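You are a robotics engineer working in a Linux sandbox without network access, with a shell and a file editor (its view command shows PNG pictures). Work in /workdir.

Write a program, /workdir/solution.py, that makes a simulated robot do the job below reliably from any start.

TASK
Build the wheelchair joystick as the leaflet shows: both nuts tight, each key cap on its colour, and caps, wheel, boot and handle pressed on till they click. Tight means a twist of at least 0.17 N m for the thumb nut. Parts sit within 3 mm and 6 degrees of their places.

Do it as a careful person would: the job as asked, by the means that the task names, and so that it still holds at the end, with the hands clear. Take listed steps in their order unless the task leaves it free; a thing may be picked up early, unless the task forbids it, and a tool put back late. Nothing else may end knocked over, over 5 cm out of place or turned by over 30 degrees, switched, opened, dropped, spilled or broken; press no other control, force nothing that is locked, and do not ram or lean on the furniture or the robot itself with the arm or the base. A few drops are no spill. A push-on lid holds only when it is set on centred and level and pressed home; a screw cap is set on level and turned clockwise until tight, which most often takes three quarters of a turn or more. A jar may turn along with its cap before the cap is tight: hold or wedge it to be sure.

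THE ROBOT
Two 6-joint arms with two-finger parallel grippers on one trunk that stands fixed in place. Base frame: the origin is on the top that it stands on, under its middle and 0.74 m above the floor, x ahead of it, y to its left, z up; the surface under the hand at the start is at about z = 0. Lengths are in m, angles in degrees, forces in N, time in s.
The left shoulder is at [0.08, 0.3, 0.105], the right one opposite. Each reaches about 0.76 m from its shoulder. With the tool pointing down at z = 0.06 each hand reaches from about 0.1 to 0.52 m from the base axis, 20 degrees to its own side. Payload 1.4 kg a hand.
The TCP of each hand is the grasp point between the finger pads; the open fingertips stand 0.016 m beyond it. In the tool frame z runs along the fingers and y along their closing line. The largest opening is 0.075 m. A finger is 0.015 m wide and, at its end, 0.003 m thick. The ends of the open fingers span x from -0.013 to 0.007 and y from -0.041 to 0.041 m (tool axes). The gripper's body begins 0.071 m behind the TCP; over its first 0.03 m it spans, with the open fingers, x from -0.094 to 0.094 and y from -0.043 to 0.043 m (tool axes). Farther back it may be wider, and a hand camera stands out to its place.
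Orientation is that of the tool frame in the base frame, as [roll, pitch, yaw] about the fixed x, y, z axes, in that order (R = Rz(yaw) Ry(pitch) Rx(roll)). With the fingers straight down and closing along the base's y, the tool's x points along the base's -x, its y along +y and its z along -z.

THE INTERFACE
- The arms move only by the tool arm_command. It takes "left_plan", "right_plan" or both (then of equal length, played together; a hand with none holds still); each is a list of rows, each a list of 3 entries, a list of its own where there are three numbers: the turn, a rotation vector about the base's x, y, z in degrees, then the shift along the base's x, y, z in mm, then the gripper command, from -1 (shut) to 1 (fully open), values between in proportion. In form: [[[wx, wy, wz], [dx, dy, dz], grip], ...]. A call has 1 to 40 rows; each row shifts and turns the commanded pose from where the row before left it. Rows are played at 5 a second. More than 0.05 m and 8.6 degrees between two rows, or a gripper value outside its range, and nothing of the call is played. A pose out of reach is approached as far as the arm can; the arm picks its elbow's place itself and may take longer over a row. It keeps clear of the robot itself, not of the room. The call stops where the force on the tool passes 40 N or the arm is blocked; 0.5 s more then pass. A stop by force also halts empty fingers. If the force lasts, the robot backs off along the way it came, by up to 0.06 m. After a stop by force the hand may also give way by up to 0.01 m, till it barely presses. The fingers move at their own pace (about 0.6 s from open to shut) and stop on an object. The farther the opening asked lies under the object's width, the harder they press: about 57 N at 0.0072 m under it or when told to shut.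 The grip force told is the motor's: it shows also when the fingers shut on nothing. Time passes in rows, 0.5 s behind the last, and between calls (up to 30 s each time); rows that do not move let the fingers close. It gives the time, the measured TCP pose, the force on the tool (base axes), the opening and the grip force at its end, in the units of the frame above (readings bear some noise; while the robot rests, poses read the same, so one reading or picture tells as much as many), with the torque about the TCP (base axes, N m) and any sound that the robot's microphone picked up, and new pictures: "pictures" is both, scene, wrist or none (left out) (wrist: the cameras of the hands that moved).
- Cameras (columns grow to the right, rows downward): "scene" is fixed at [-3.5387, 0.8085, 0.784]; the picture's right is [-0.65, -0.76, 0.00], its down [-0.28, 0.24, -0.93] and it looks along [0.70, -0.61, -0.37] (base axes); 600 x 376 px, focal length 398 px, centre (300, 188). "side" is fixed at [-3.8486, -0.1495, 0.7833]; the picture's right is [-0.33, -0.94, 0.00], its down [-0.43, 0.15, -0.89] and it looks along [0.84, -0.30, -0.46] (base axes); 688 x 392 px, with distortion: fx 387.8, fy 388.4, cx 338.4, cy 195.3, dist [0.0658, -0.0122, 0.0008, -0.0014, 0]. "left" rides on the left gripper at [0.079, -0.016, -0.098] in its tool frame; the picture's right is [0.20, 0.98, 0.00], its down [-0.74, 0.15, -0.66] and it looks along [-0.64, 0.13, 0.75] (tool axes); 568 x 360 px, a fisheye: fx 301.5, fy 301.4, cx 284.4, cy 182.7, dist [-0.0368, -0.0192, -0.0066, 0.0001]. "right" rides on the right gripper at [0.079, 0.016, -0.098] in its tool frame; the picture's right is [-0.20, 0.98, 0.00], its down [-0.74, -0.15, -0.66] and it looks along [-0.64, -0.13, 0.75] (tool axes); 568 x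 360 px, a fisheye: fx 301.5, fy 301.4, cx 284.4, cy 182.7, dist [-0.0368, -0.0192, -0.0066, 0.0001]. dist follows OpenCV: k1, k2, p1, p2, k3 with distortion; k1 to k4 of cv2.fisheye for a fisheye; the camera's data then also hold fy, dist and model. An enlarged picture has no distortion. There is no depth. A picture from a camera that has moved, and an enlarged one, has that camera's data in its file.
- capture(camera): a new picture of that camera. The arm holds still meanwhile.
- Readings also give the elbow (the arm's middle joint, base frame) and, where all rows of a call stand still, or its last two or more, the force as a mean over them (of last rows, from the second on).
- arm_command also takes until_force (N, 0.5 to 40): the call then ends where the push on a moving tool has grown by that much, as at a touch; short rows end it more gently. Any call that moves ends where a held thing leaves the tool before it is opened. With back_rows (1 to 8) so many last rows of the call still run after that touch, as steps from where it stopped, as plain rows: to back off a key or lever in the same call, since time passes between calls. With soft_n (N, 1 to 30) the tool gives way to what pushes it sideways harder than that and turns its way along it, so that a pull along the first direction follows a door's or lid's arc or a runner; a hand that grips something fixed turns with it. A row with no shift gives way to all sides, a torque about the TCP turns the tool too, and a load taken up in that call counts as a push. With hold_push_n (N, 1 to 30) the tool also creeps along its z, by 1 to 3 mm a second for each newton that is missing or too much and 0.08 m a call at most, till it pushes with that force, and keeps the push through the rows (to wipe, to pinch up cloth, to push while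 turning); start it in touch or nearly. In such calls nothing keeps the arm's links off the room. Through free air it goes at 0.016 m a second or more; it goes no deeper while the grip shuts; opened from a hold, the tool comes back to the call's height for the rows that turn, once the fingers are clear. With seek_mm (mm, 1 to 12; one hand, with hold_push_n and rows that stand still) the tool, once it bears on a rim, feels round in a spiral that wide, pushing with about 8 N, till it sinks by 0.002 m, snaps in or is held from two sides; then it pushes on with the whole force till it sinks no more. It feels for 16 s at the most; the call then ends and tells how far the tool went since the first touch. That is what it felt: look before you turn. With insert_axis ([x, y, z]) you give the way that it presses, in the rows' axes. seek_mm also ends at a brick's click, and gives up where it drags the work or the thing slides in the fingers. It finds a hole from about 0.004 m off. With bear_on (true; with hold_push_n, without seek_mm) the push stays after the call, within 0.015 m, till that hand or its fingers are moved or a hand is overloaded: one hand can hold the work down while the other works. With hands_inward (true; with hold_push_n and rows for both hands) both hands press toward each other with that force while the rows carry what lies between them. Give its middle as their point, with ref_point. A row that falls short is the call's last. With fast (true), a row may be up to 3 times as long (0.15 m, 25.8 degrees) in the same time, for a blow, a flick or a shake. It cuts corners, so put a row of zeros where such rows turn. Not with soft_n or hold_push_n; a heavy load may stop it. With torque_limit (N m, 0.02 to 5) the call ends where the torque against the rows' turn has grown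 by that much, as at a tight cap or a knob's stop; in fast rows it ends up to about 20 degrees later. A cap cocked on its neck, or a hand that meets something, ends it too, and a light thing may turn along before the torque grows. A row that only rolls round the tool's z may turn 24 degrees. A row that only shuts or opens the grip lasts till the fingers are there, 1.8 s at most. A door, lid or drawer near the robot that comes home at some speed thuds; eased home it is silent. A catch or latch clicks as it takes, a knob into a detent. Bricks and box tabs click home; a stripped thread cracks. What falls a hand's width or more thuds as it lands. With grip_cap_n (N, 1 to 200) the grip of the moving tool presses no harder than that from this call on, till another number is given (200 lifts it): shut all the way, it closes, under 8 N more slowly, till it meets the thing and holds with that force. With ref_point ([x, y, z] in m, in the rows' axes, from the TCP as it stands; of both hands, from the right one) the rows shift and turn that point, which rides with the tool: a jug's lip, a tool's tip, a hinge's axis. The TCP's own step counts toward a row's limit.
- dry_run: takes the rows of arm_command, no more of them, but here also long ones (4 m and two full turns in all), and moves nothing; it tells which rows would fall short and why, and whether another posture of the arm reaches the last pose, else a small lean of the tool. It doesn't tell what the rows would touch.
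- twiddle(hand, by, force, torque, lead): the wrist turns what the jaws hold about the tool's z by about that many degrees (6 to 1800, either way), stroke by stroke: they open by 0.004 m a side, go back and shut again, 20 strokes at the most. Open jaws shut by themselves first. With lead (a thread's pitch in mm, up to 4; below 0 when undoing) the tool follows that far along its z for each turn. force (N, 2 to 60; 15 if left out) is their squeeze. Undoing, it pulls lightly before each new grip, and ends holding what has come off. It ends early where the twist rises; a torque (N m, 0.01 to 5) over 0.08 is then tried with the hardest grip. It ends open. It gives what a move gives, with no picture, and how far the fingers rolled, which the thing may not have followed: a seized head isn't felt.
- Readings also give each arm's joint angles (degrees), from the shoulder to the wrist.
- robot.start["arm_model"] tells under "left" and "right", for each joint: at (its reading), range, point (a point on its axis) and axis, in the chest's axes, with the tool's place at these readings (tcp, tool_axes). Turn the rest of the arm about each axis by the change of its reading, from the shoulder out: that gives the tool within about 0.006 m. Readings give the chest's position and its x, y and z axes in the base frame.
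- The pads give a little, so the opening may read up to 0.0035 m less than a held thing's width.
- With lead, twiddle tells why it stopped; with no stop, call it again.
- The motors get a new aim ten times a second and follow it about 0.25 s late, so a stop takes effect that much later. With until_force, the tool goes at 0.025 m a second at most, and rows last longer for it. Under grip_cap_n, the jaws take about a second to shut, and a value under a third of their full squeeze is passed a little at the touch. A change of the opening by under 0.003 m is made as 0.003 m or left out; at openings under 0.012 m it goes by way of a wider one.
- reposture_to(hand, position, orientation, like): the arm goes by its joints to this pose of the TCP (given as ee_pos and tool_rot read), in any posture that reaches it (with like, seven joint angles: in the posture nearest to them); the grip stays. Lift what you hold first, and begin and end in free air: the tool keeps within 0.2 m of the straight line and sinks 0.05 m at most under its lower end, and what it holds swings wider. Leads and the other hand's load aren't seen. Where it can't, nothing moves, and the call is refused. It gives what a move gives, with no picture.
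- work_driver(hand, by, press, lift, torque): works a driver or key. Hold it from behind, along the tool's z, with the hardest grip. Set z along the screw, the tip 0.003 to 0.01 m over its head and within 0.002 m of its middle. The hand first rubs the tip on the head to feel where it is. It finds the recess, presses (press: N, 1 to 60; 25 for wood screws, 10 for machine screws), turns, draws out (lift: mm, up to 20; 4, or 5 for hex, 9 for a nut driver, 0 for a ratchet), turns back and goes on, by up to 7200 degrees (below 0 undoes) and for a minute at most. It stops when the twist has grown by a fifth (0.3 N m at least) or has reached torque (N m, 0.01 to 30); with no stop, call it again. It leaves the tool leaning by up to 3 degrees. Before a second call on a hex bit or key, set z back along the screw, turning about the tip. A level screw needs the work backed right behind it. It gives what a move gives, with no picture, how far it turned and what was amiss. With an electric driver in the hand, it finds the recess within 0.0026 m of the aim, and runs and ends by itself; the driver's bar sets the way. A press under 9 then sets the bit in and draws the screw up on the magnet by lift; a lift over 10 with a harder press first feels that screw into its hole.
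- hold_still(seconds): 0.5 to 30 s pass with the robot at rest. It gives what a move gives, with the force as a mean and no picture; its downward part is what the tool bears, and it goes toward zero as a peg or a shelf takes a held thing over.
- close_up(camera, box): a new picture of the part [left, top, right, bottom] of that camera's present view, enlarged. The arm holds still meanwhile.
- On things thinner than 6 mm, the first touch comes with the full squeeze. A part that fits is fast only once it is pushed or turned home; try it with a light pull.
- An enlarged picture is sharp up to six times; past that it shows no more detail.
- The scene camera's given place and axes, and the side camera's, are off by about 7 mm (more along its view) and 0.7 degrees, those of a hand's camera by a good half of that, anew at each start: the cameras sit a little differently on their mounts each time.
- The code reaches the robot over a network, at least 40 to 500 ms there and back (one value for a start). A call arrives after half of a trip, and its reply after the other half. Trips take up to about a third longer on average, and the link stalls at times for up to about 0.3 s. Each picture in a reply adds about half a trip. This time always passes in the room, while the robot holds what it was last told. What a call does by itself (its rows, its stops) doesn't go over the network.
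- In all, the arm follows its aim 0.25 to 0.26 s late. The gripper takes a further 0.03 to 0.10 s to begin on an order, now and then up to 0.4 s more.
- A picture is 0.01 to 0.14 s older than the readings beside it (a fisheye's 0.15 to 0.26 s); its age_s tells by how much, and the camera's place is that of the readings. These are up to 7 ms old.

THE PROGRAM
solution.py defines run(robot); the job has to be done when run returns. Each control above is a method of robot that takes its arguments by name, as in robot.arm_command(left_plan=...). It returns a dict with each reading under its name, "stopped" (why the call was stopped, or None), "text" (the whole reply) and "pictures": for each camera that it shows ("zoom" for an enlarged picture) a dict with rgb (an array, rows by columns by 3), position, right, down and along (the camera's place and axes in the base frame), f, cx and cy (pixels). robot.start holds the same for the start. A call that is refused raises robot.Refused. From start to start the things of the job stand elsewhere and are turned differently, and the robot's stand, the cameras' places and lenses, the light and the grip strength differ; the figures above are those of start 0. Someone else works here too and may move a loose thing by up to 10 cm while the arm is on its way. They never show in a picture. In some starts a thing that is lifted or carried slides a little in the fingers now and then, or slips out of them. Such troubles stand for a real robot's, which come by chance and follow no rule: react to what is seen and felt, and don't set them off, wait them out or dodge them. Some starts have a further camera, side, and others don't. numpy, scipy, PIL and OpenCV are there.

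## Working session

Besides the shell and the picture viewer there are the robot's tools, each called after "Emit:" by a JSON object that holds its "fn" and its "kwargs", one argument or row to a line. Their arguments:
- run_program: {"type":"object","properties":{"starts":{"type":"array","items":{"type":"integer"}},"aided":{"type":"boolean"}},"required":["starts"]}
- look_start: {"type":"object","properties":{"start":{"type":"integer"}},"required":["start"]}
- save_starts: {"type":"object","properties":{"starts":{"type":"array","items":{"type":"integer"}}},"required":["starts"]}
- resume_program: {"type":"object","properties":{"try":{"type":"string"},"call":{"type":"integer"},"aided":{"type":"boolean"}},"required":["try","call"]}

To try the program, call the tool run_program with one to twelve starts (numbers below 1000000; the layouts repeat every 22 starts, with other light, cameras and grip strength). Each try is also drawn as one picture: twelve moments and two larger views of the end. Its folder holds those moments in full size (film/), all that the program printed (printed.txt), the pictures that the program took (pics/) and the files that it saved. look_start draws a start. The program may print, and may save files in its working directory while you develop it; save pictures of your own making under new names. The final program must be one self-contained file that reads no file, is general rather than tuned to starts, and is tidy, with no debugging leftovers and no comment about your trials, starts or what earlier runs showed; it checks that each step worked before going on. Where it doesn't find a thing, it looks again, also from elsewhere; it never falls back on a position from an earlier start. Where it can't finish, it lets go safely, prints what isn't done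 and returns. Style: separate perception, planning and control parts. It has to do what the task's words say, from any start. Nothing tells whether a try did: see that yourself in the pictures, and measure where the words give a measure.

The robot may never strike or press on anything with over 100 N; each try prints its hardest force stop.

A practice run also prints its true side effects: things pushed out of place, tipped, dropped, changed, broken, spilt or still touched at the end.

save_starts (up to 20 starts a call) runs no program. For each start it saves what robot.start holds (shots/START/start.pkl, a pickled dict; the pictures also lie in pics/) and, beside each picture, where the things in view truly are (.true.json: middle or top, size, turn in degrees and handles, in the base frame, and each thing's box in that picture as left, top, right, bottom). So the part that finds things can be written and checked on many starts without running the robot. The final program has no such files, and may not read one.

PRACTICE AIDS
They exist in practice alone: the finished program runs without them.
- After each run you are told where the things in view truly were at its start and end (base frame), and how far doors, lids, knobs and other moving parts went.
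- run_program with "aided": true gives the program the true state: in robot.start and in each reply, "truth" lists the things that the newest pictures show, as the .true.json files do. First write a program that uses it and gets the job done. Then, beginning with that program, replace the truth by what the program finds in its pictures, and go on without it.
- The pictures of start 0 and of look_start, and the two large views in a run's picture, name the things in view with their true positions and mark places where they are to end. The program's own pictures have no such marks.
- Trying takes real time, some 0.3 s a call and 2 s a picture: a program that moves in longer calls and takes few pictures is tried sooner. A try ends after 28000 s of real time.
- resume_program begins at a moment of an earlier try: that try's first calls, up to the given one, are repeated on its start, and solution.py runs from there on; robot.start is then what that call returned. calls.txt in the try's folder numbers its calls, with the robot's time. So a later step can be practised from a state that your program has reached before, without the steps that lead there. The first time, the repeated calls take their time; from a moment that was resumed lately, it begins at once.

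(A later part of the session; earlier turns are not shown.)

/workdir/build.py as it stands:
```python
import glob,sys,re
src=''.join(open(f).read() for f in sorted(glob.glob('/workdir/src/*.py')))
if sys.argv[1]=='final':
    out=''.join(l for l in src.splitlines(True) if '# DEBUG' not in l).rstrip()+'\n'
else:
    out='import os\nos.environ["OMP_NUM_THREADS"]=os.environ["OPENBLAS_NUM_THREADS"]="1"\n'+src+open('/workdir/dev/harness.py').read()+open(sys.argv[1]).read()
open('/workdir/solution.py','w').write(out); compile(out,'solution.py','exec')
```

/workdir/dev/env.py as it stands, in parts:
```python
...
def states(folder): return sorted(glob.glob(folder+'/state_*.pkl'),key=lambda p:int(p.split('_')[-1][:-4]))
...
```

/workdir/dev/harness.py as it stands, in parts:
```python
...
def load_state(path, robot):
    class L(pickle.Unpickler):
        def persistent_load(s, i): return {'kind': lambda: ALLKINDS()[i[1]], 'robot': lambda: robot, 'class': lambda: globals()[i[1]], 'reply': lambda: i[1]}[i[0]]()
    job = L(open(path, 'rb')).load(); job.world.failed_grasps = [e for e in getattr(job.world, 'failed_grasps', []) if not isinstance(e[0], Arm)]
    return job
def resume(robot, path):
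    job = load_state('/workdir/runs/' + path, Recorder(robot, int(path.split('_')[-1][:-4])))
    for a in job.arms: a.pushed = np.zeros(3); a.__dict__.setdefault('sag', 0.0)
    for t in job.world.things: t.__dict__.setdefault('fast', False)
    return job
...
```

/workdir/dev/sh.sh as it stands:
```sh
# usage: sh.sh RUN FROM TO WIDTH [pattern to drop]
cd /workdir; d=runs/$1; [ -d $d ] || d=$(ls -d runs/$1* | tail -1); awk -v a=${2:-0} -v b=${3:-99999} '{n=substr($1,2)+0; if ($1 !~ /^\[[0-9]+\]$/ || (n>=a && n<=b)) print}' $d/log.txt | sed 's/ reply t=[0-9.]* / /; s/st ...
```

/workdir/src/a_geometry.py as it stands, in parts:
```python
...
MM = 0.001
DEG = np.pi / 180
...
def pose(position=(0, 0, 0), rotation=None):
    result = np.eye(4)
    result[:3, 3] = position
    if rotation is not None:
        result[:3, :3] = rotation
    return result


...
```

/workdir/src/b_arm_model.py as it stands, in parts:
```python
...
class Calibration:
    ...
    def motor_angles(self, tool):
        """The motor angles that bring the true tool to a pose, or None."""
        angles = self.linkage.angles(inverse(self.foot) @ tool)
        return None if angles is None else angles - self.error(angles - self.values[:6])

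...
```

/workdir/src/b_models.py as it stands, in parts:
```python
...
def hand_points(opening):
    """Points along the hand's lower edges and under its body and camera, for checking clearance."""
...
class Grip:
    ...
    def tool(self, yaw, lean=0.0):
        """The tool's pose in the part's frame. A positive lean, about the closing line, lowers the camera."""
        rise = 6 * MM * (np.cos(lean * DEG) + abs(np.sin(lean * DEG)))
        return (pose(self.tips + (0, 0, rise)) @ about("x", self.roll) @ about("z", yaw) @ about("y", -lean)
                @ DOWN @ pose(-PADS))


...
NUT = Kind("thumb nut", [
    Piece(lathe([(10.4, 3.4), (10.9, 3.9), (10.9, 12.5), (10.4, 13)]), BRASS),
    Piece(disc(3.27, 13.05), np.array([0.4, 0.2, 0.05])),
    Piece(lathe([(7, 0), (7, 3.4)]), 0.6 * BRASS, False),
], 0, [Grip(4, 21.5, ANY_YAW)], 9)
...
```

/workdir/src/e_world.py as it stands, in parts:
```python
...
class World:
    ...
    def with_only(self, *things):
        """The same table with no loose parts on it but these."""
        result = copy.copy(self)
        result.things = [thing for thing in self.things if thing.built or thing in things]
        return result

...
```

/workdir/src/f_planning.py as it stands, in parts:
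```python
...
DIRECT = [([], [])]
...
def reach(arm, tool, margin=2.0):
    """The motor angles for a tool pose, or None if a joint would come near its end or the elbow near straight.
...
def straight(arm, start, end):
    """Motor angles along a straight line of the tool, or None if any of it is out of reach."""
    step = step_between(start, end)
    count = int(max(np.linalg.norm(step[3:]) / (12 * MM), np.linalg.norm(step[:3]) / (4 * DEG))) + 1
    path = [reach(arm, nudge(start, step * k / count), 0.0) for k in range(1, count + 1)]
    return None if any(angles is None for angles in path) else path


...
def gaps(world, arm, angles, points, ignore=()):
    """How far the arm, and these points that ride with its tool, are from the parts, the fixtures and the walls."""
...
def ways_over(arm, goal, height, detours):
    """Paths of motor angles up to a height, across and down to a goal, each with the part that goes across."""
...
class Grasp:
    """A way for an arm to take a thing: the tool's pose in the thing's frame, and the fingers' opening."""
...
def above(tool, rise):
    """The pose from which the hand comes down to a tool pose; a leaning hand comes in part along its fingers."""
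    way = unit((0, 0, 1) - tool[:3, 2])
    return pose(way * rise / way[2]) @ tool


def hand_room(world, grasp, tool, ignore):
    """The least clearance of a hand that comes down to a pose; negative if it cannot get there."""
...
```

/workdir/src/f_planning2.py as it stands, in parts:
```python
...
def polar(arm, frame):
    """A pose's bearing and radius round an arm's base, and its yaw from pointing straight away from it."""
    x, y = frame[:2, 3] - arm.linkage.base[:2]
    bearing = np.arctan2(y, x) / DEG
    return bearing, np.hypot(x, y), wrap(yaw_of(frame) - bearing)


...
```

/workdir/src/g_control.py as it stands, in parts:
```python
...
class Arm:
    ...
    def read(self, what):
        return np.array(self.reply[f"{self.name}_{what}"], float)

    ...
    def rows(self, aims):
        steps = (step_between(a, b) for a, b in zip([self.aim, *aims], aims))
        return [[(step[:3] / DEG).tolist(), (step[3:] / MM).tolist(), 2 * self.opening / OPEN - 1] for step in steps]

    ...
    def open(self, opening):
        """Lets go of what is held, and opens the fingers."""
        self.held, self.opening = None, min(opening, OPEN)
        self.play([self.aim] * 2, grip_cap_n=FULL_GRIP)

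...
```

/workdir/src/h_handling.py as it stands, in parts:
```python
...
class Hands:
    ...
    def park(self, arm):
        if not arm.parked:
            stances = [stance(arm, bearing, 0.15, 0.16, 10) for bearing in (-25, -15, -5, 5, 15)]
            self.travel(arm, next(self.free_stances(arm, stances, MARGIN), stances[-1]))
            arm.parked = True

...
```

View /workdir/runs/037_start49/film.png

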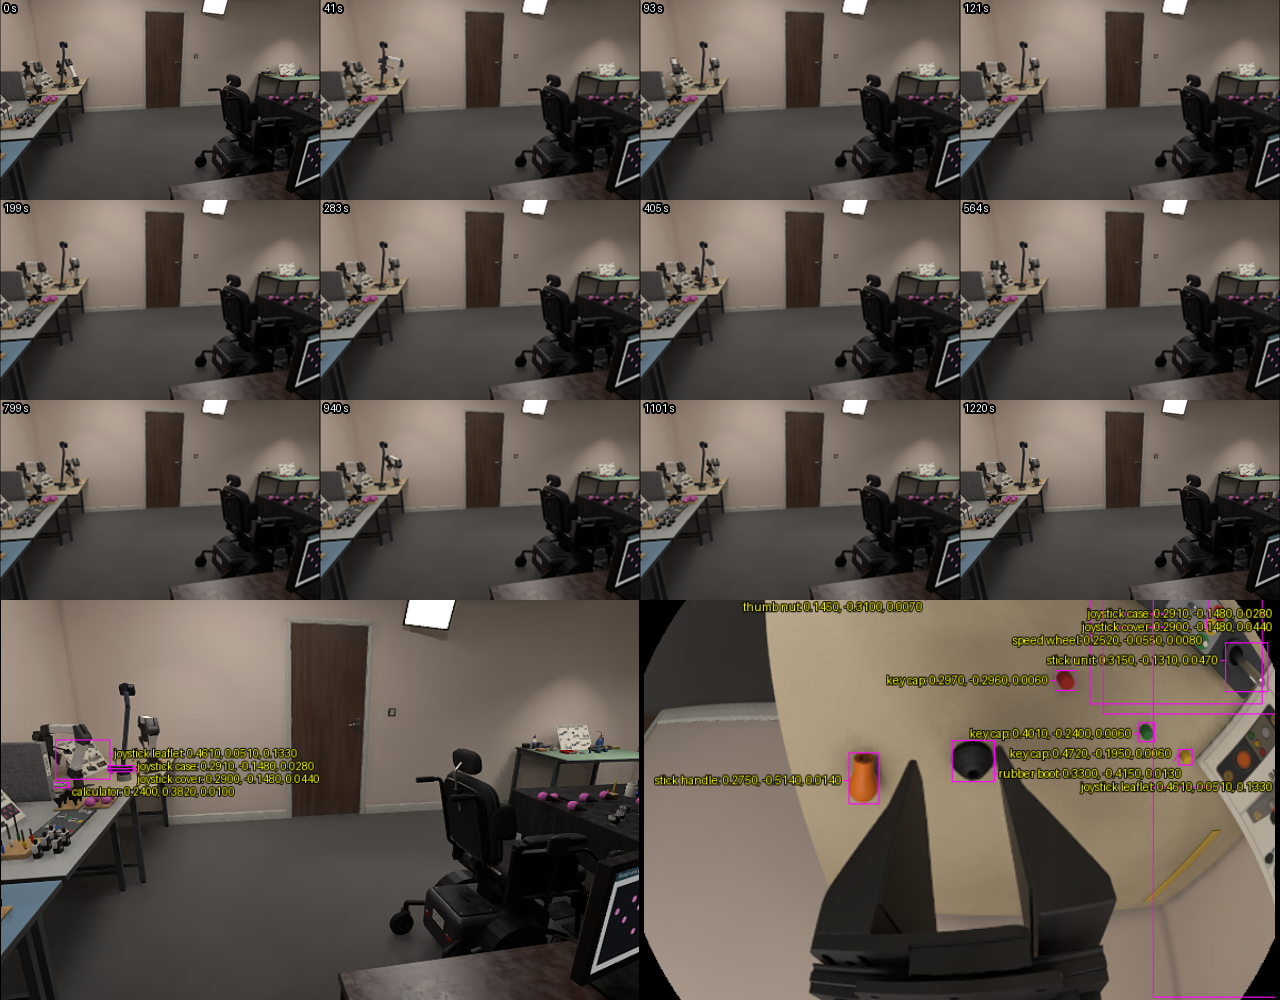

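```bash
cd /workdir && sh dev/sh.sh 037_start49 345 353 260 "candidate|dry"; sh dev/sh.sh 037_start49 372 380 260 "candidate|dry"; grep -h "TAKE thumb nut" -A25 runs/03[3-6]_start5/log.txt runs/03[3-6]_start27/log.txt | grep -vE "candidate|dry" | cut -c1-250 | head -70
```

```text
[345] TAKE thumb nut [133.25 -315.24 -0.2 ] right 0 -42 43.500
[347] right z=47.8 lag=[-0.1 -0.09 0.12 -0.67 2.63 3.1 ] F=[-0.5 1.5 0.3] Tz=[0.03 0.02 0. ] w=43 gf=0.1 
[348] look thumb nut [-0.02 0.01 -0.67 0.11 -0.94 0.24] 0.776 0.680 65.529 z 0.049
[349] right z=37.0 lag=[-0.14 -0.39 0.14 -0.05 2.85 3.11] F=[-0.7 0.4 0.3] Tz=[0.02 0. -0.03] w=43 gf=0.0 
[350] right z=26.4 lag=[-0.04 -0.13 -0.4 -0.61 2.33 2.54] F=[-0.3 0.8 0.8] Tz=[-0.01 0. 0. ] w=43 gf=0.1 
[351] right z=24.8 lag=[0.05 0.01 -0.44 1.52 2.53 7.34] F=[1.4 -2.1 5.3] Tz=[0.13 -0.61 -0.27] w=43 gf=0.1 
[351] miss [-1.93 -0.17 -4.87] 1.935
[352] right z=24.2 lag=[0.34 -0.14 -0.34 3.43 2.05 11.57] F=[4.2 -1.6 9.9] Tz=[0.06 -1.2 -0.13] w=43 gf=0.0 
[352] miss [-1.74 0.46 -4.24] 1.797
[352] SETBACK something keeps the fingers from the thumb nut
[353] right z=73.3 lag=[-0.1 0.24 -0.05 -1.41 3.27 0.66] F=[0.3 0.1 0.1] Tz=[-0.02 -0.06 0.03] w=43 gf=0.0 

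[372] TAKE thumb nut [133.35 -316.18 0.05] right 330 -42 43.500
[374] right z=47.8 lag=[-0.13 0.04 -0.04 -1.31 1.94 2.77] F=[0.5 0.2 0.6] Tz=[0.01 0.03 0.05] w=44 gf=0.1 
[375] look thumb nut [0.02 0. 1.21 -0.16 -0.1 0. ] 0.793 0.677 66.813 z 0.050
[376] right z=37.6 lag=[-0.33 -0.16 -0.85 -0.28 2.28 3.35] F=[-0.8 -0.2 0.5] Tz=[0.01 0.01 0. ] w=44 gf=0.1 
[377] right z=26.5 lag=[-0.13 -0.19 -0.26 -0.09 2.82 2.86] F=[-0.7 -0.7 0.9] Tz=[-0.01 0. -0.01] w=44 gf=0.1 
[378] right z=24.6 lag=[0.23 -0.22 -0.2 1.67 1.97 7.44] F=[1.8 -0.8 5.6] Tz=[-0.18 -0.66 -0.15] w=44 gf=0.0 
[378] miss [-1.6 0.79 -4.65] 1.785
[379] right z=23.9 lag=[0.29 -0.41 -0.17 3.36 1.29 11.36] F=[3.4 -0.5 10.3] Tz=[-0.7 -0.95 0.25] w=44 gf=0.0 
[379] miss [-1.54 0.65 -3.91] 1.671
[379] SETBACK something keeps the fingers from the thumb nut
[380] right z=73.1 lag=[-0.08 0.39 -0.32 -0.55 3.69 0.56] F=[-0.1 1.6 -0.8] Tz=[0.05 -0.05 0. ] w=44 gf=0.1 

[310] TAKE thumb nut [ 535.25 -441.16   -0.03] right 90 0 43.500
[312] right reply t=695.4 z=43.7 lag=[ 0.24  0.72 -0.27 -0.79  1.79 -1.45] F=[-0.5  0.3 -0.2] Tz=[0.   0.02 0.02] w=43 gf=0.0 stop=None 
[313]    look thumb nut [ 0.    0.01  1.61  1.16 -1.09  0.15] 0.917 0.909 84.945 z 0.120
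[314] right reply t=697.4 z=36.1 lag=[-0.    0.78 -0.26 -1.24  2.28 -2.53] F=[ 0.6 -0.5 -0.5] Tz=[0.03 0.02 0.  ] w=43 gf=0.2 stop=None 
[315] right reply t=699.0 z=28.9 lag=[ 0.04  0.47 -0.33 -0.16  0.85 -0.65] F=[ 1.3 -1.1  0. ] Tz=[ 0.    0.02 -0.06] w=43 gf=0.0 stop=None 
[316] right reply t=700.5 z=18.2 lag=[ 0.1   0.67 -0.12 -1.45  0.28 -2.58] F=[ 0.3 -0.5 -0.1] Tz=[0.02 0.02 0.  ] w=43 gf=0.0 stop=None 
[316]    miss [1.4  0.47 1.93] 1.481
[317] right reply t=702.1 z=24.2 lag=[-0.03  0.03  0.1  -0.39 -0.37  1.63] F=[-3.  -0.5 -0.6] Tz=[ 0.01 -0.02  0.07] w=43 gf=0.1 stop=None 
[317]    miss [-1.11  0.69 -4.07] 1.306
[318] right reply t=703.7 z=18.8 lag=[ 0.09  0.44  0.02 -0.5  -0.44  0.23] F=[ 0.9  0.2 -0.1] Tz=[-0.01  0.04  0.  ] w=43 gf=0.1 stop=None 
[318]    miss [0.25 0.01 1.34] 0.251
[319] right reply t=705.0 z=19.6 lag=[-0.05  0.02  0.02  0.   -0.34  1.13] F=[0.5 0.  0.7] Tz=[-0.01 -0.01 -0.01] w=21 gf=55.0 stop=None 
[320]    in hand thumb nut firm [ 0.01  0.03 -0.   -1.08  0.15  0.  ] 0.624 slid [ 0.01  0.03 -0.   -1.08  0.15  0.  ] 0.624
[321]       TRUTH thumb nut [ 550. -428.   34.] yaw -51.000 tilt 0 moved [ 0.  0. 27.]
[321] right reply t=708.1 z=47.2 lag=[-0.04 -0.1   0.02  0.07  0.51  0.76] F=[-0.5  0.4 -0.6] Tz=[0.03 0.   0.  ] w=20 gf=55.5 stop=None 
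[323]       TRUTH thumb nut [ 215. -170.   72.] yaw -116.000 tilt 0 moved [ 70. 140.  65.]
[323] right reply t=716.9 z=83.6 lag=[ 0.37 -0.13 -0.07  0.43  0.34  1.48] F=[ 0.1 -0.1  0.3] Tz=[0.01 0.02 0.03] w=20 gf=55.2 stop=None 
[324]    in hand thumb nut firm [-0.    0.03  0.   -0.    0.02  0.09] 0.668 slid [-0.    0.04  0.   -0.    0.01  0.1 ] 0.668
[325]       TRUTH thumb nut [ 145. -310.    7.] yaw 177.000 tilt 0 moved [-405.  118.  -27.]
[325]    look cover [-0.09  0.05 -0.19  0.37  0.52  0.43] 0.968 0.942 235.393 z 34.049
[326]    spigot [-0.53 -0.88 -0.01] 0.928 0.883 27.565
[327]       TRUTH thumb nut [ 227. -188.   69.] yaw -116.000 tilt 0 moved [ 12. -18.  -3.]
[327] right reply t=721.3 z=80.8 lag=[ 0.2   0.22 -0.06  0.33  1.95  0.43] F=[0.6 0.4 0.2] Tz=[ 0.04 -0.02  0.02] w=20 gf=55.0 stop=None 
[327]    miss [ 0.14 -1.51  1.  ] 1.519
--
[505] TAKE thumb nut [ 133.9  -315.46   -0.16] right 345 -42 43.500
[507] right reply t=1175.4 z=42.7 lag=[-0.47 -0.66  0.49  1.92 -0.8  -2.11] F=[ 0.5 -0.2 -0.9] Tz=[0.01 0.   0.  ] w=44 gf=0.2 stop=None 
[508]    look thumb nut [-0.01  0.01 -2.1   0.45 -0.56  0.18] 0.778 0.650 65.825 z 0.018
[509] right reply t=1177.7 z=37.3 lag=[-0.3  -0.48  0.37  1.73 -0.98 -1.77] F=[0.3 0.2 0.5] Tz=[-0.03  0.01 -0.01] w=44 gf=0.0 stop=None 
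[510] right reply t=1179.4 z=26.7 lag=[-0.06 -0.46  0.17  1.67 -0.67 -2.03] F=[ 0.2  0.1 -0.3] Tz=[0.02 0.01 0.02] w=44 gf=0.1 stop=None 
[511] right reply t=1181.0 z=23.8 lag=[ 0.07 -0.73  0.08  3.45 -0.62  1.88] F=[ 1.8 -1.3  2.9] Tz=[-0.02 -0.42 -0.1 ] w=44 gf=0.0 stop=None 
[511]    miss [-1.67 -0.06 -3.87] 1.672
[512] right reply t=1182.5 z=23.4 lag=[ 0.07 -0.74 -0.01  5.15 -0.62  5.32] F=[ 1.9 -2.6  7.9] Tz=[-0.08 -0.88 -0.17] w=43 gf=0.1 stop=None 
[512]    miss [-1.58  0.03 -3.47] 1.580
[513] right reply t=1184.1 z=23.2 lag=[ 0.14 -0.78 -0.17  6.66 -1.01  8.57] F=[ 5.9 -1.7 11.3] Tz=[-0.28 -1.2   0.  ] w=44 gf=0.0 stop=None 
[513]    miss [-1.38  0.38 -3.27] 1.432
[513] SETBACK something keeps the fingers from the thumb nut
[514]       TRUTH speed wheel [ 243. -339.    8.] yaw -26.000 tilt 0 moved [-1.  0.  0.]
[514] right reply t=1187.5 z=71.2 lag=[-0.08 -0.47 -0.31  2.54  0.59 -3.38] F=[ 0.6 -0.2 -0.7] Tz=[ 0.02 -0.04 -0.03] w=44 gf=0.0 stop=None 
[516] right reply t=1192.2 z=132.4 lag=[-0.39  0.19 -0.2   2.85 -0.49 -2.67] F=[ 0.4 -0.2  1.3] Tz=[-0.01  0.01  0.04] w=74 gf=0.1 stop=None 
[519] right reply t=1197.3 z=217.6 lag=[ 0.   -0.3  -0.25  3.53 -0.08 -2.3 ] F=[0.9 0.8 1. ] Tz=[ 0.    0.03 -0.03] w=74 gf=0.0 stop=None 
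[522] right reply t=1201.3 z=138.5 lag=[-0.34 -0.48  0.02  2.83  0.59 -1.39] F=[-0.3  0.   0.6] Tz=[ 0.02  0.02 -0.02] w=74 gf=0.1 stop=None 
[525] right reply t=1206.7 z=133.9 lag=[ 0.33 -0.58  0.04  3.12  0.55 -1.04] F=[-0.1 -0.7  0. ] Tz=[ 0.02 -0.03  0.  ] w=74 gf=0.1 stop=None 
[528] right reply t=1211.8 z=217.8 lag=[-0.13 -0.28  0.4   2.89  0.67 -2.18] F=[-1.  -0.6 -0.1] Tz=[-0.03  0.04  0.03] w=74 gf=0.0 stop=None 
--
[534] TAKE thumb nut [ 134.35 -316.02    0.02] right 345 -42 43.500
[536] right reply t=1226.3 z=43.2 lag=[-0.31 -0.59  0.27  3.1  -0.2  -1.73] F=[-0.5  1.3  0. ] Tz=[-0.01  0.03  0.02] w=44 gf=0.0 stop=None 
[537]    look thumb nut [ 0.01  0.01 -4.   -0.22  0.16 -0.03] 0.782 0.653 66.525 z -0.013
[538] right reply t=1228.5 z=37.2 lag=[-0.19 -0.38  0.42  3.4  -0.64 -1.53] F=[ 0.6 -0.6  0.3] Tz=[0.01 0.02 0.06] w=44 gf=0.0 stop=None 
[539] right reply t=1230.2 z=27.0 lag=[-0.12 -0.39  0.36  3.13 -0.35 -1.44] F=[ 0.3 -0.2  0.8] Tz=[-0.02  0.02  0.01] w=44 gf=0.0 stop=None 
[540] right reply t=1231.8 z=24.1 lag=[ 0.15 -0.5   0.32  4.95 -0.7   2.72] F=[ 2.7 -0.8  5.5] Tz=[-0.09 -0.77 -0.18] w=43 gf=0.0 stop=None 
[540]    miss [-1.7   0.31 -4.18] 1.724
[541] right reply t=1233.4 z=23.3 lag=[ 0.1  -0.82  0.2   6.69 -0.88  6.18] F=[ 3.4 -0.9 10.9] Tz=[-0.56 -0.98  0.2 ] w=43 gf=0.0 stop=None 
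[541]    miss [-1.63  0.19 -3.4 ] 1.641
[542] right reply t=1234.9 z=23.2 lag=[ 0.11 -0.62  0.24  7.15 -0.94  9.35] F=[ 4.2 -1.7 11.9] Tz=[-0.51 -1.41 -0.03] w=43 gf=0.0 stop=None 
[542]    miss [-0.33  0.11 -3.24] 0.348
[542] SETBACK something keeps the fingers from the thumb nut
[543] right reply t=1238.3 z=71.0 lag=[ 0.04 -0.02 -0.    2.52  0.62 -2.8 ] F=[ 1.  -0.2 -0.2] Tz=[-0.01 -0.04 -0.02] w=44 gf=0.1 stop=None 
[545] right reply t=1242.8 z=132.5 lag=[-0.43  0.08 -0.07  1.81 -0.27 -2.59] F=[ 0.6 -1.1  0.8] Tz=[0.03 0.03 0.02] w=74 gf=0.0 stop=None 
[548] right reply t=1247.8 z=218.3 lag=[-0.34 -0.84 -0.06  2.39  0.04 -1.53] F=[ 0.2 -0.1 -0.4] Tz=[ 0.02 -0.01 -0.04] w=74 gf=0.1 stop=None 
[551] right reply t=1251.8 z=138.3 lag=[-0.26 -0.39  0.05  2.27 -0.03 -1.61] F=[-0.5 -0.5  0.6] Tz=[0.03 0.02 0.02] w=74 gf=0.1 stop=None 
[554] right reply t=1257.3 z=134.6 lag=[ 0.34 -0.44  0.08  3.61  1.51 -0.33] F=[-0.1  0.8  0.9] Tz=[ 0.04  0.03 -0.04] w=74 gf=0.0 stop=None 
[557] right reply t=1262.3 z=216.7 lag=[-0.31 -0.52  0.18  3.97  0.06 -3.21] F=[ 0.4 -0.8  0.7] Tz=[ 0.03 -0.01 -0.02] w=74 gf=0.0 stop=None 
[560] right reply t=1266.3 z=138.7 lag=[-0.11 -0.78  0.17  2.94 -0.07 -1.14] F=[0.2 0.4 1. ] Tz=[-0.03  0.03 -0.03] w=74 gf=0.2 stop=None 
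--
[562] TAKE thumb nut [ 134.13 -315.86   -0.01] right 345 -42 43.500
[564] right reply t=1276.2 z=42.9 lag=[-0.34 -0.77  0.41  2.56 -0.56 -1.97] F=[-0.3 -0.8  0.7] Tz=[0.01 0.01 0.  ] w=44 gf=0.1 stop=None 
[565]    look thumb nut [-0.   -0.    2.02  0.31 -0.06  0.01] 0.789 0.661 66.597 z 0.001
[566] right reply t=1278.3 z=36.9 lag=[-0.31 -0.54  0.07  2.3   0.05 -2.06] F=[ 0.3 -0.6 -0.3] Tz=[ 0.   -0.02 -0.02] w=44 gf=0.0 stop=None 
[567] right reply t=1280.0 z=27.1 lag=[-0.36 -0.41 -0.17  2.94  0.13 -1.83] F=[-0.5 -0.5  0.3] Tz=[-0.01 -0.02 -0.01] w=44 gf=0.1 stop=None 
```

```bash
cd /workdir && grep -E "TAKE.* -(28|36|42|39|33|27) [0-9.]+$" runs/03[0-7]_*/log.txt | awk '{$1=$1};1' | sed 's/runs.//; s/.log.txt//' | grep -v handle | cut -c1-150; grep -E "FOUND|TAKE|PUT|STEP|SETBACK" runs/036_start27/log.txt | sed -n 14,50p
```

```text
031_start12:[481] TAKE red cap [ 72.92 100.32 -0.21] left 345 -28 36.000
031_start15:[168] TAKE circuit board [105.27 171.77 0.08] right 90 -28 40.000
031_start15:[1008] TAKE speed wheel [ 67.66 -82.41 0.1 ] right 30 -28 43.500
034_start0:[435] TAKE thumb nut [ 131.74 -343.58 -0.1 ] right 345 -42 43.500
034_start10:[141] TAKE circuit board [ 83.69 -63.02 -0.13] right 0 -36 40.000
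034_start12:[199] TAKE stick unit [153.62 304.31 0.87] left 285 -36 32.000
034_start5:[505] TAKE thumb nut [ 133.9 -315.46 -0.16] right 345 -42 43.500
034_start5:[534] TAKE thumb nut [ 134.35 -316.02 0.02] right 345 -42 43.500
034_start5:[562] TAKE thumb nut [ 134.13 -315.86 -0.01] right 345 -42 43.500
035_start13:[606] TAKE green cap [ 160.4 -303.2 0.05] right 15 -36 36.000
036_start22:[423] TAKE thumb nut [ 130.7 -343.27 -0.12] right 345 -42 43.500
036_start27:[337] TAKE thumb nut [ 133.36 -315.44 -0.34] right 0 -42 43.500
036_start32:[150] TAKE circuit board [ 83.25 -63.16 -0.11] right 0 -36 40.000
036_start34:[211] TAKE stick unit [154.05 304.21 0.58] left 315 -36 32.000
036_start37:[747] TAKE speed wheel [ 66.42 -82.25 0.01] right 30 -28 43.500
037_start44:[425] TAKE thumb nut [ 131.31 -342.51 -0.08] right 345 -42 43.500
037_start49:[345] TAKE thumb nut [ 133.25 -315.24 -0.2 ] right 0 -42 43.500
037_start49:[372] TAKE thumb nut [ 133.35 -316.18 0.05] right 330 -42 43.500
037_start49:[402] TAKE thumb nut [ 133.2 -316.28 0.05] right 0 -42 33.500
037_start49:[429] TAKE thumb nut [ 133.13 -315.93 0.05] right 330 -42 33.500
037_start49:[455] TAKE thumb nut [ 133.32 -316.13 0.07] right 330 -42 33.500
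037_start49:[504] TAKE thumb nut [ 133.33 -316.14 0.06] right 345 -42 43.500
037_start49:[530] TAKE thumb nut [ 133.25 -315.58 0.03] right 345 -42 33.500
037_start49:[556] TAKE thumb nut [ 133.41 -316.23 0.08] right 0 -42 33.500
037_start49:[582] TAKE thumb nut [ 133.34 -315.84 0.05] right 345 -42 33.500
[267] TAKE cover [152.75 -15.01   0.47] right 0 0 75.000
[299] STEP thumb nut
[300] TAKE lying handle [ 429.74 -342.42   -0.23] right 0 0 54.000
[309] PUT lying handle [ 260.54 -522.84    0.  ] -48.000
[318] TAKE rubber boot [ 253.75 -403.96    0.12] right 330 0 64.500
[327] PUT rubber boot [227.56 -51.19   0.  ] 86.000
[337] TAKE thumb nut [ 133.36 -315.44   -0.34] right 0 -42 43.500
[348] PUT thumb nut [ 341.71 -402.51    0.  ] 70.000
[358] TAKE thumb nut [ 342.04 -402.68    0.06] right 270 0 43.500
[497] STEP thumb nut
[498] TAKE thumb nut [ 535.45 -440.61   -0.01] right 330 12 43.500
[507] PUT thumb nut [ 348.18 -382.59    0.  ] 14.000
[516] TAKE thumb nut [ 348.66 -382.18   -0.05] right 330 0 43.500
[671] STEP green cap
[672] TAKE green cap [ 390.27 -249.97    0.09] right 30 0 36.000
[700] STEP yellow cap
[701] TAKE yellow cap [ 461.63 -205.96    0.32] right 330 0 26.000
[731] STEP red cap
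[732] TAKE red cap [ 285.09 -304.46    0.02] right 345 0 36.000
[763] STEP speed wheel
[764] TAKE speed wheel [ 230.91 -345.99   -0.18] right 345 0 43.500
[797] STEP rubber boot
[798] TAKE rubber boot [227.96 -51.85   0.02] right 330 0 64.500
[830] STEP handle
[831] TAKE lying handle [ 259.82 -521.98   -0.66] right 0 0 54.000
[840] PUT lying handle [ 260.54 -522.84    0.  ] 12.000
[849] TAKE lying handle [ 260.49 -521.48   -0.43] right 0 -27 54.000
[859] PUT handle [ 260.54 -522.84    0.  ] -48.000
[868] TAKE handle [ 261.11 -523.39   -1.14] right 15 0 54.000
```

```bash
cd /workdir && sh dev/sh.sh 036_start27 337 348 230 "candidate|dry"; sh dev/sh.sh 034_start0 435 446 230 "candidate|dry"; sh dev/sh.sh 036_start22 423 434 230 "candidate|dry";  sh dev/sh.sh 037_start44 425 436 230 "candidate|dry"; sh dev/sh.sh 035_start13 606 616 230 "candidate|dry"; ls runs | grep 035
```

```text
[337] TAKE thumb nut [133.36 -315.44 -0.34] right 0 -42 43.500
[339] right z=46.1 lag=[-0.52 -0.06 0.26 2.02 -1.04 1.46] F=[-0.6 -0.6 1. ] Tz=[-0.02 -0.01 0. ] w=43 gf=0.0 
[340] look thumb nut [-0. 0.02 0.13 -0.08 -0.13 0.37] 0.782 0.655 66.513 z 0.031
[341] right z=36.2 lag=[-0.48 0.07 -0. 0.78 -0.13 0.71] F=[0. -0.6 0.2] Tz=[-0.01 0.04 0.02] w=43 gf=0.1 
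[342] right z=26.1 lag=[-0.44 0.17 -0.26 0.61 -0.03 -0.13] F=[0.5 0.1 0.6] Tz=[0. 0.02 -0.01] w=43 gf=0.1 
[343] TRUTH speed wheel [243. -339. 8.] yaw -26.000 tilt 0 moved [-1. 0. 0.]
[343] right z=23.9 lag=[-0.53 -0.24 -0.19 2.66 -0.45 3.8 ] F=[1.9 -2.3 4.7] Tz=[-0.1 -0.52 -0.16] w=43 gf=0.1 
[343] miss [-1.9 0.47 -3.86] 1.962
[344] right z=23.4 lag=[-0.5 -0.38 -0.09 4.51 -1.09 7.13] F=[3.1 -1.6 6.8] Tz=[-0.4 -0.73 0.04] w=43 gf=0.0 
[344] miss [-1.72 0.65 -3.33] 1.843
[345] right z=23.0 lag=[-0.51 -0.4 -0.09 6.38 -1.71 10.03] F=[1.8 -0.3 11.5] Tz=[-0.57 -1.14 0.02] w=43 gf=0.1 
[345] miss [-1.73 0.63 -2.93] 1.845
[346] TRUTH speed wheel [240. -344. 8.] yaw -25.000 tilt 0 moved [-3. -5. 0.]
[346] right z=23.1 lag=[-0.4 -0.33 -0.36 5.48 -1.71 10.23] F=[4.1 -0.7 10.2] Tz=[-0.45 -0.75 0.19] w=20 gf=54.9 
[347] in hand thumb nut firm [0.01 0. -0. 0.12 -0.08 0.11] 0.829 slid [0.01 0. -0. 0.12 -0.08 0.11] 0.829
[348] TRUTH thumb nut [152. -311. 19.] yaw 178.000 tilt 1 moved [7. -1. 12.]
[348] right z=38.1 lag=[-0.34 -0.18 -0.26 1.61 0.23 -2.75] F=[0. 1.1 -0.8] Tz=[-0.01 -0.05 0.02] w=20 gf=54.9 
[348] PUT thumb nut [341.71 -402.51 0. ] 70.000
[435] TAKE thumb nut [131.74 -343.58 -0.1 ] right 345 -42 43.500
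[437] right z=43.8 lag=[0.14 -0.35 -0.11 0.98 -1.12 -1.03] F=[0.3 0. -0.5] Tz=[0.02 0. -0.01] w=44 gf=0.0 
[438] look thumb nut [0. 0.03 -0.96 0.16 0.37 0.18] 0.810 0.678 65.513 z 0.085
[439] right z=37.7 lag=[-0.03 -0.56 0.41 1.57 -1.14 -0.33] F=[-0.9 0.3 0.1] Tz=[0.03 0.01 0.03] w=44 gf=0.0 
[440] right z=26.1 lag=[-0.01 -0.61 0.29 2.28 -1.17 -1.19] F=[-0.1 -0.8 0.2] Tz=[0.02 0. 0.01] w=44 gf=0.1 
[441] right z=23.5 lag=[0.1 -0.7 0.1 4.22 -1.55 2.34] F=[3.5 -1. 4.2] Tz=[-0.11 -0.48 0.04] w=44 gf=0.0 
[441] miss [-1.89 0.37 -3.54] 1.926
[442] right z=22.2 lag=[-0.09 -1.29 -0.12 5.78 -1.96 4.56] F=[2.5 -1.8 8.1] Tz=[0.06 -0.87 -0.24] w=44 gf=0.0 
[442] miss [-1.53 0.44 -2.06] 1.596
[443] right z=22.0 lag=[-0.01 -1.32 -0.2 7.46 -2.17 6.41] F=[2. -1.2 9.7] Tz=[-0.07 -1.15 -0.08] w=43 gf=0.0 
[443] miss [-1.63 0.27 -1.87] 1.647
[444] right z=21.8 lag=[-0.03 -1.43 -0.3 9.04 -2.49 8.06] F=[4.7 -1.3 11.8] Tz=[-0.16 -1.28 -0.07] w=43 gf=0.1 
[444] miss [-1.53 0.36 -1.64] 1.573
[445] right z=21.8 lag=[-0.03 -1.44 -0.39 10.63 -2.81 9.68] F=[2.9 -0.9 11.8] Tz=[-0.17 -1.18 -0.12] w=43 gf=0.1 
[445] miss [-1.53 0.36 -1.64] 1.573
[446] TRUTH thumb nut [146. -340. 7.] yaw 114.000 tilt 0 moved [0. 1. 0.]
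[446] right z=21.9 lag=[0.01 -1.25 -0.49 9.03 -2.31 9.78] F=[3.4 -0.1 11. ] Tz=[-0.2 -1.15 -0.01] w=20 gf=56.9 
[423] TAKE thumb nut [130.7 -343.27 -0.12] right 345 -42 43.500
[425] right z=44.3 lag=[0.3 -0.08 -0.44 1.05 0.2 -0.59] F=[0.6 -0.5 0.1] Tz=[-0.01 0. 0. ] w=44 gf=0.0 
[426] look thumb nut [-0.01 0.03 -0.56 1.16 -0.44 0.16] 0.853 0.729 67.764 z 0.038
[427] right z=37.1 lag=[0.36 -0.23 -0.32 1.66 0.35 -0.44] F=[-0.2 -0.3 1.4] Tz=[0.05 0.03 0. ] w=44 gf=0.2 
[428] right z=27.5 lag=[0.33 -0.48 -0.13 1.79 0.27 0.14] F=[0.5 -0.5 1.3] Tz=[0.03 -0.01 -0.03] w=44 gf=0.1 
[429] right z=24.0 lag=[0.25 -0.55 0.01 4.07 -0.38 4.19] F=[2.4 -0.6 7. ] Tz=[-0.28 -0.85 0.1 ] w=44 gf=0.0 
[429] miss [-2.13 0.75 -4.05] 2.260
[430] right z=23.7 lag=[0.09 -0.54 0.19 6.24 -1.18 7.93] F=[3.8 -0.4 10.1] Tz=[-0.35 -0.95 0.15] w=44 gf=0.0 
[430] miss [-2.01 0.89 -3.74] 2.200
[431] right z=22.0 lag=[-0.08 -1.02 0.34 7.8 -1.71 10.06] F=[4.5 0.9 11.9] Tz=[-0.49 -1.32 0.28] w=44 gf=0.0 
[431] miss [-1.47 0.57 -2. ] 1.573
[432] TRUTH thumb nut [145. -343. 7.] yaw 114.000 tilt 0 moved [-1. -2. 0.]
[432] right z=23.2 lag=[-0.09 -0.62 0.11 6.1 -2.01 11.16] F=[5.7 -2.5 11.9] Tz=[-0.11 -0.76 -0.13] w=20 gf=56.9 
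[433] in hand thumb nut firm [0. 0.02 0.01 1.44 -0.34 1.29] 0.981 slid [0. 0.02 0.01 1.44 -0.34 1.29] 0.981
[434] TRUTH thumb nut [150. -343. 19.] yaw 113.000 tilt 1 moved [5. 0. 12.]
[434] right z=36.9 lag=[0.2 -0.3 0.01 0.61 -0.85 -3.06] F=[0.5 0.2 -0.1] Tz=[0. -0.01 0.03] w=20 gf=57.2 
[434] PUT thumb nut [348.18 -382.79 0. ] -76.000
[425] TAKE thumb nut [131.31 -342.51 -0.08] right 345 -42 43.500
[427] right z=44.2 lag=[0.15 -0.39 -0.22 0.6 -1.17 -0.69] F=[0.2 0.4 1.1] Tz=[0.02 0.02 0.01] w=44 gf=0.1 
[428] look thumb nut [-0.01 0.03 -0.41 0.27 -0.18 0.16] 0.804 0.670 67.818 z 0.076
[429] right z=37.4 lag=[0.34 -0.19 -0.07 0.02 -1.19 -0.33] F=[0. -0.9 0.4] Tz=[0.03 0.04 0.01] w=44 gf=0.1 
[430] right z=26.6 lag=[0.43 -0.09 0.15 0.67 -0.54 -0.75] F=[-0.4 -0.7 0.5] Tz=[-0.01 -0.02 0.02] w=44 gf=0.0 
[431] right z=23.3 lag=[0.37 -0.4 0.04 2.68 -0.76 2.62] F=[1.4 -0.3 3.2] Tz=[-0.19 -0.45 0.1 ] w=44 gf=0.0 
[431] miss [-1.93 0.24 -3.31] 1.950
[432] right z=23.0 lag=[0.37 -0.41 0.01 4.6 -0.96 5.61] F=[2.8 0. 7. ] Tz=[-0.04 -0.76 0. ] w=44 gf=0.0 
[432] miss [-1.83 0.26 -3.01] 1.844
[433] right z=22.7 lag=[0.37 -0.43 -0.01 6.42 -1.27 8.29] F=[5.1 -0.7 8.8] Tz=[-0.13 -1.1 -0.01] w=44 gf=0.0 
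[433] miss [-1.73 0.36 -2.7 ] 1.766
[434] TRUTH thumb nut [146. -339. 7.] yaw 112.000 tilt 0 moved [0. 2. 0.]
[434] right z=23.0 lag=[0.34 -0.22 -0.04 5.12 -1.27 8.59] F=[4.2 0. 8.9] Tz=[-0.12 -0.93 0.14] w=20 gf=57.3 
[435] in hand thumb nut firm [-0.02 0.01 -0. 0. 0.76 0.01] 0.845 slid [-0.02 0.01 -0. 0. 0.76 0.01] 0.845
[436] TRUTH thumb nut [153. -342. 21.] yaw 112.000 tilt 0 moved [7. -3. 14.]
[436] right z=38.9 lag=[0.2 -0.44 -0.08 1.33 -0.76 -3.45] F=[0.8 -0.6 -0.6] Tz=[0.02 -0.05 0. ] w=20 gf=57.1 
[436] PUT thumb nut [348.28 -382.39 0. ] -76.000
[606] TAKE green cap [160.4 -303.2 0.05] right 15 -36 36.000
[608] right z=42.6 lag=[-0.18 -0.06 -0.06 0.43 0.17 -1.95] F=[0.1 -0.5 0.5] Tz=[0.02 0.01 0.02] w=36 gf=0.1 
[609] look green cap [-0.06 0.02 -0.04 0.37 -0.15 -0.05] 1.000 1.000 34.227 z -0.007
[610] right z=36.2 lag=[-0.37 -0.03 -0.17 -0.1 0.46 -2.19] F=[-0.6 0.1 1.6] Tz=[0.04 0.05 0.02] w=36 gf=0.2 
[611] right z=27.2 lag=[-0.46 -0.1 -0.05 -0.58 1.06 -2.48] F=[-0.2 0. 0.1] Tz=[-0.03 0.02 -0.03] w=36 gf=0.0 
[612] right z=20.8 lag=[-0.46 -0.27 -0.08 -0.48 1.56 -2.11] F=[-0.3 0.4 0.5] Tz=[0.03 0.01 -0.04] w=36 gf=0.0 
[612] miss [-0.09 -0.5 -0.36] 0.510
[613] right z=20.3 lag=[-0.34 0.05 -0. -0.88 0.66 -2.61] F=[-0.7 -0.1 0.5] Tz=[-0.02 -0.01 -0.03] w=13 gf=60.1 
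[614] in hand green cap firm [0. 0. 0.01 0.45 -0.26 0.32] 0.584 slid [0. 0. 0.01 0.45 -0.26 0.32] 0.584
[615] TRUTH key cap [173. -304. 31.] yaw 164.000 tilt 0 moved [9. 0. 25.]
[615] right z=45.7 lag=[-0.28 0.2 -0.06 -1.37 -0.14 -5.27] F=[-0.1 0.7 -0.7] Tz=[0.01 -0.02 -0.04] w=13 gf=60.3 
[615] PUT green cap [357.08 -341.95 0. ] 52.000
035_start13
035_start15
035_start16
035_start17
035_start19
035_start2
035_start3
035_start31
035_start4
035_start6
035_start7
035_start8
```

```bash
cd /workdir && cat dev/sim.py | head -60; cat > /tmp/t11.py <<'E'
exec(open('/workdir/dev/sim.py').read().split("if __name__")[0])
for d in ['037_start49','037_start44','036_start27']:
    job=load_state(states('/workdir/runs/'+d)[0],None); w=job.world
    nut=min([t for t in w.things if t.kind is NUT],key=lambda t:polar(job.right,t.pose)[1]); arm=job.right
    print(d,nut.pose[:3,3]/MM,polar(arm,nut.pose),arm.linkage.limits.T/DEG)
    e=w.with_only(nut)
    for lean in (-28,-32,-34,-36,-38,-40,-42):
        best=None
        for yaw in (330,345,0,15):
            g=Grasp(arm,NUT,NUT.grips[0],yaw,lean); tool=nut.pose@g.tool
            a=arm.calibration.motor_angles(tool)
            st=[reach(arm,above(tool,h)) is not None for h in (0,g.rise/3,g.rise,g.rise+8*MM)]
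            if yaw==345: print(lean,yaw,None if a is None else (a/DEG).round(1),st,None if a is None else np.array(gaps(e,arm,a,hand_points(g.opening),[nut]))/MM, hand_room(e,g,tool,[nut])/MM)
E
python3 /tmp/t11.py
```

```text
exec(open('/workdir/dev/env.py').read())
_LOG['quiet']=True
class Sim(Job):
    def set(s,arm,tool): arm.aim=arm.linkage.tool(reach(arm,tool,0.0))
    def travel(s,arm,goal,margin=MARGIN):
        path=next(iter(routes(s.world,arm,goal,margin)),None)
        if path is None: raise Setback('no way '+arm.name)
        arm.aim=arm.linkage.tool(path[-1]); arm.parked=False
    def take(s,thing,grasp):
        a=grasp.arm; s.approach(thing,grasp); s.set(a,levelled(thing.pose)@grasp.tool); a.held,a.hold,a.opening=thing,inverse(grasp.tool),0; a.lift(0.028)
        s.out.append(f"{thing.kind.name.split()[0 if 'cap' in thing.kind.name else -1]}:{a.name[0]}{grasp.lean}{"~"*bool(grasp.grip.roll)}"+(f"!{c:.1f}" if (c:=grasp_cost(s.world,thing,grasp,thing.pose))>3 else ''))
    def put(s,grasp,place):
        a=grasp.arm; s.travel(a,shift(z=0.025)@place@inverse(a.hold)); s.set(a,place@inverse(a.hold)); t=a.held; a.held=None; s.world.move(t,place); a.opening=grasp.opening; a.lift(grasp.rise)
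        b,r,y=polar(s.right,place); s.out[-1]+=f">({b:.0f},{r:.2f})"
    def do(s,step):
        if step.kind.long: s.right.opening=OPEN; s.make_way_for(s.right); s.come_beside(step, inverse(step.kind.grips[0].tool(0)) @ shift(z=-8 * MM))
        t=s.fetch(step); a=s.right; seat=s.world.part(step.host).pose@step.seat
        s.come_beside(step,a.hold)
        for h in (step.clear+0.005,0):
            if reach(a,seat@shift(z=h)@inverse(a.hold),0.0) is None: raise Setback('seat unreachable')
        s.set(a,seat@inverse(a.hold)); t.pose,t.built,a.held=seat,True,None; a.opening=step.kind.grips[0].width+0.01; a.lift(step.kind.high[2]-step.kind.grips[0].tips[2]+0.014)
        if s.out[-1].endswith(':r0'): s.out.pop()
class SimArm(Arm):
    told=property(lambda s:s.aim); width=property(lambda s:s.opening if not s.held else s.held.kind.grips[0].width)
    def can_follow(s,path): return True
    def follow(s,path,pace=1,rest=3): s.aim=s.linkage.tool(path[-1]); s.parked=False
def simulate(job,name):
    job.__class__=Sim; job.out=[]; t0=time.time()
    for a in job.arms: a.__class__=SimArm
    try:
        for step in STEPS: job.place_case(); job.do(step)
        res='ok'
    except Setback as e: res='FAIL '+str(e)
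    b,r,y=polar(job.right,job.world.part(CASE).pose)
    print(name,res,f'{time.time()-t0:.0f}s bench({b:.0f},{r:.2f},{y:.0f})',' '.join(job.out),flush=True)
    return res
if __name__=='__main__':
    for s in map(int,sys.argv[1:]): simulate(survey_state(s),s)
037_start49 [ 133.25 -315.24   -0.2 ] (np.float64(-11.7553221628813), np.float64(0.07481418760207997), np.float64(8.91855651166361)) [[-148.  -88.    2.  -88.  -88. -118.]
 [ 173.  118.  175.   88.   88.  118.]]
-28 345 [-13.9   3.6 138.4  64.6   2.4   4.6] [True, True, True, True] [ 50.   -19.77 432.82] -19.771178611875538
-32 345 [-14.1   8.1 136.6  65.9   2.5   4.3] [True, True, True, True] [ 50.   -10.7  426.26] -10.69856080515412
-34 345 [-14.2  10.4 135.7  66.6   2.6   4.2] [True, True, True, True] [ 50.    -6.18 423.3 ] -6.181184022588937
-36 345 [-14.2  12.6 134.7  67.3   2.6   4.2] [True, True, True, True] [ 50.    -1.68 420.54] -1.6837770239572085
-38 345 [-14.3  14.9 133.8  68.    2.7   4.1] [True, True, True, True] [ 50.     2.79 418.  ] 2.7881784509318357
-40 345 [-14.4  17.  132.9  68.8   2.7   4. ] [True, True, True, True] [ 50.     7.23 413.63] 7.229232264267998
-42 345 [-14.4  19.2 132.   69.5   2.8   3.9] [True, True, True, True] [ 50.    11.63 408.29] 5.343804054870022
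037_start44 [ 131.31 -342.51   -0.08] (np.float64(-30.94000028254828), np.float64(0.08326235999043162), np.float64(32.34073560613072)) [[-148.  -88.    2.  -88.  -88. -118.]
 [ 173.  118.  175.   88.   88.  118.]]
-28 345 [-18.2   4.4 137.1  64.1  -4.8  -6.7] [True, True, True, True] [ 50.   -14.79 279.3 ] -14.792815906172068
-32 345 [-17.9   8.9 135.2  65.6  -5.   -6.3] [True, True, True, True] [ 50.    -5.71 280.45] -5.7135454758412
-34 345 [-17.8  11.1 134.3  66.3  -5.1  -6. ] [True, True, True, True] [ 50.    -1.19 281.02] -1.1928217302870774
-36 345 [-17.7  13.3 133.3  67.1  -5.2  -5.8] [True, True, True, True] [ 50.     3.31 281.57] 3.307945168868842
-38 345 [-17.6  15.5 132.4  67.8  -5.3  -5.6] [True, True, True, True] [ 50.     7.78 282.12] 7.783272795397866
-40 345 [-17.5  17.7 131.5  68.6  -5.4  -5.4] [True, True, True, True] [ 50.    11.94 282.65] 8.93083090082503
-42 345 [-17.4  19.8 130.5  69.4  -5.5  -5.2] [True, True, True, True] [ 50.    16.35 283.17] 5.457286029790665
036_start27 [ 133.36 -315.44   -0.34] (np.float64(-11.930051073755182), np.float64(0.07518368579945896), np.float64(-9.537852400739752)) [[-148.  -88.    2.  -88.  -88. -118.]
 [ 173.  118.  175.   88.   88.  118.]]
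-28 345 [-25.4   2.4 139.5  64.1   5.5  10.3] [True, True, True, True] [ 50.   -24.38 404.12] -24.381943068799345
-32 345 [-25.9   7.1 137.7  65.3   5.9   9.6] [True, True, True, True] [ 50.   -15.78 399.24] -15.782827274630803
-34 345 [-26.1   9.3 136.8  65.9   6.    9.2] [True, True, True, True] [ 50.   -11.54 397.02] -11.536508835366943
-36 345 [-26.3  11.6 135.9  66.6   6.2   8.9] [True, True, True, True] [ 50.    -7.31 394.94] -7.313002925348131
-38 345 [-26.5  13.8 135.   67.3   6.4   8.6] [True, True, True, True] [ 50.    -3.12 393.01] -3.1174563763855105
-40 345 [-26.7  16.  134.1  68.    6.5   8.3] [True, True, True, True] [ 50.     1.05 389.73] 1.0450184977594812
-42 345 [-26.8  18.2 133.2  68.7   6.7   8. ] [True, True, True, True] [ 50.     5.17 386.55] 5.169350093889552
```

```bash
cd /workdir && ls runs/037_start49/*.pkl; cat > /tmp/x_dry.py <<'E'
def run(robot):
    job = resume(robot, '037_start49/state_304.pkl'); w=job.world; arm=job.right
    nut=min([t for t in w.things if t.kind is NUT],key=lambda t:polar(job.right,t.pose)[1])
    e=w.with_only(nut)
    job.park(job.left); job.park(arm)
    for lean in (-20,-24,-28,-30,-32,-34,-36,-38,-40):
      for yaw in (345,):
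        g=Grasp(arm,NUT,NUT.grips[0],yaw,lean); tool=nut.pose@g.tool
        arm.opening=g.opening
        ways=list(ways_over(arm,above(tool,g.rise),0.15,DIRECT))
        path=ways[0][0]+straight(arm,above(tool,g.rise),tool)
        picks = np.unique(np.linspace(0, len(path) - 1, 30).round().astype(int))
        r=robot.dry_run(right_plan=arm.rows([arm.linkage.tool(path[k]) for k in picks]))
        print(lean,yaw,round(gaps(e,arm,path[-1],hand_points(g.opening),[nut])[1]/MM,1),r['text'][:330])
E
python3 build.py /tmp/x_dry.py
```

```text
runs/037_start49/calls.pkl
runs/037_start49/state_125.pkl
runs/037_start49/state_194.pkl
runs/037_start49/state_247.pkl
runs/037_start49/state_305.pkl
```

```bash
cd /workdir && sed -i 's/state_304/state_305/' /tmp/x_dry.py && python3 build.py /tmp/x_dry.py
```

```text
(no output)
```

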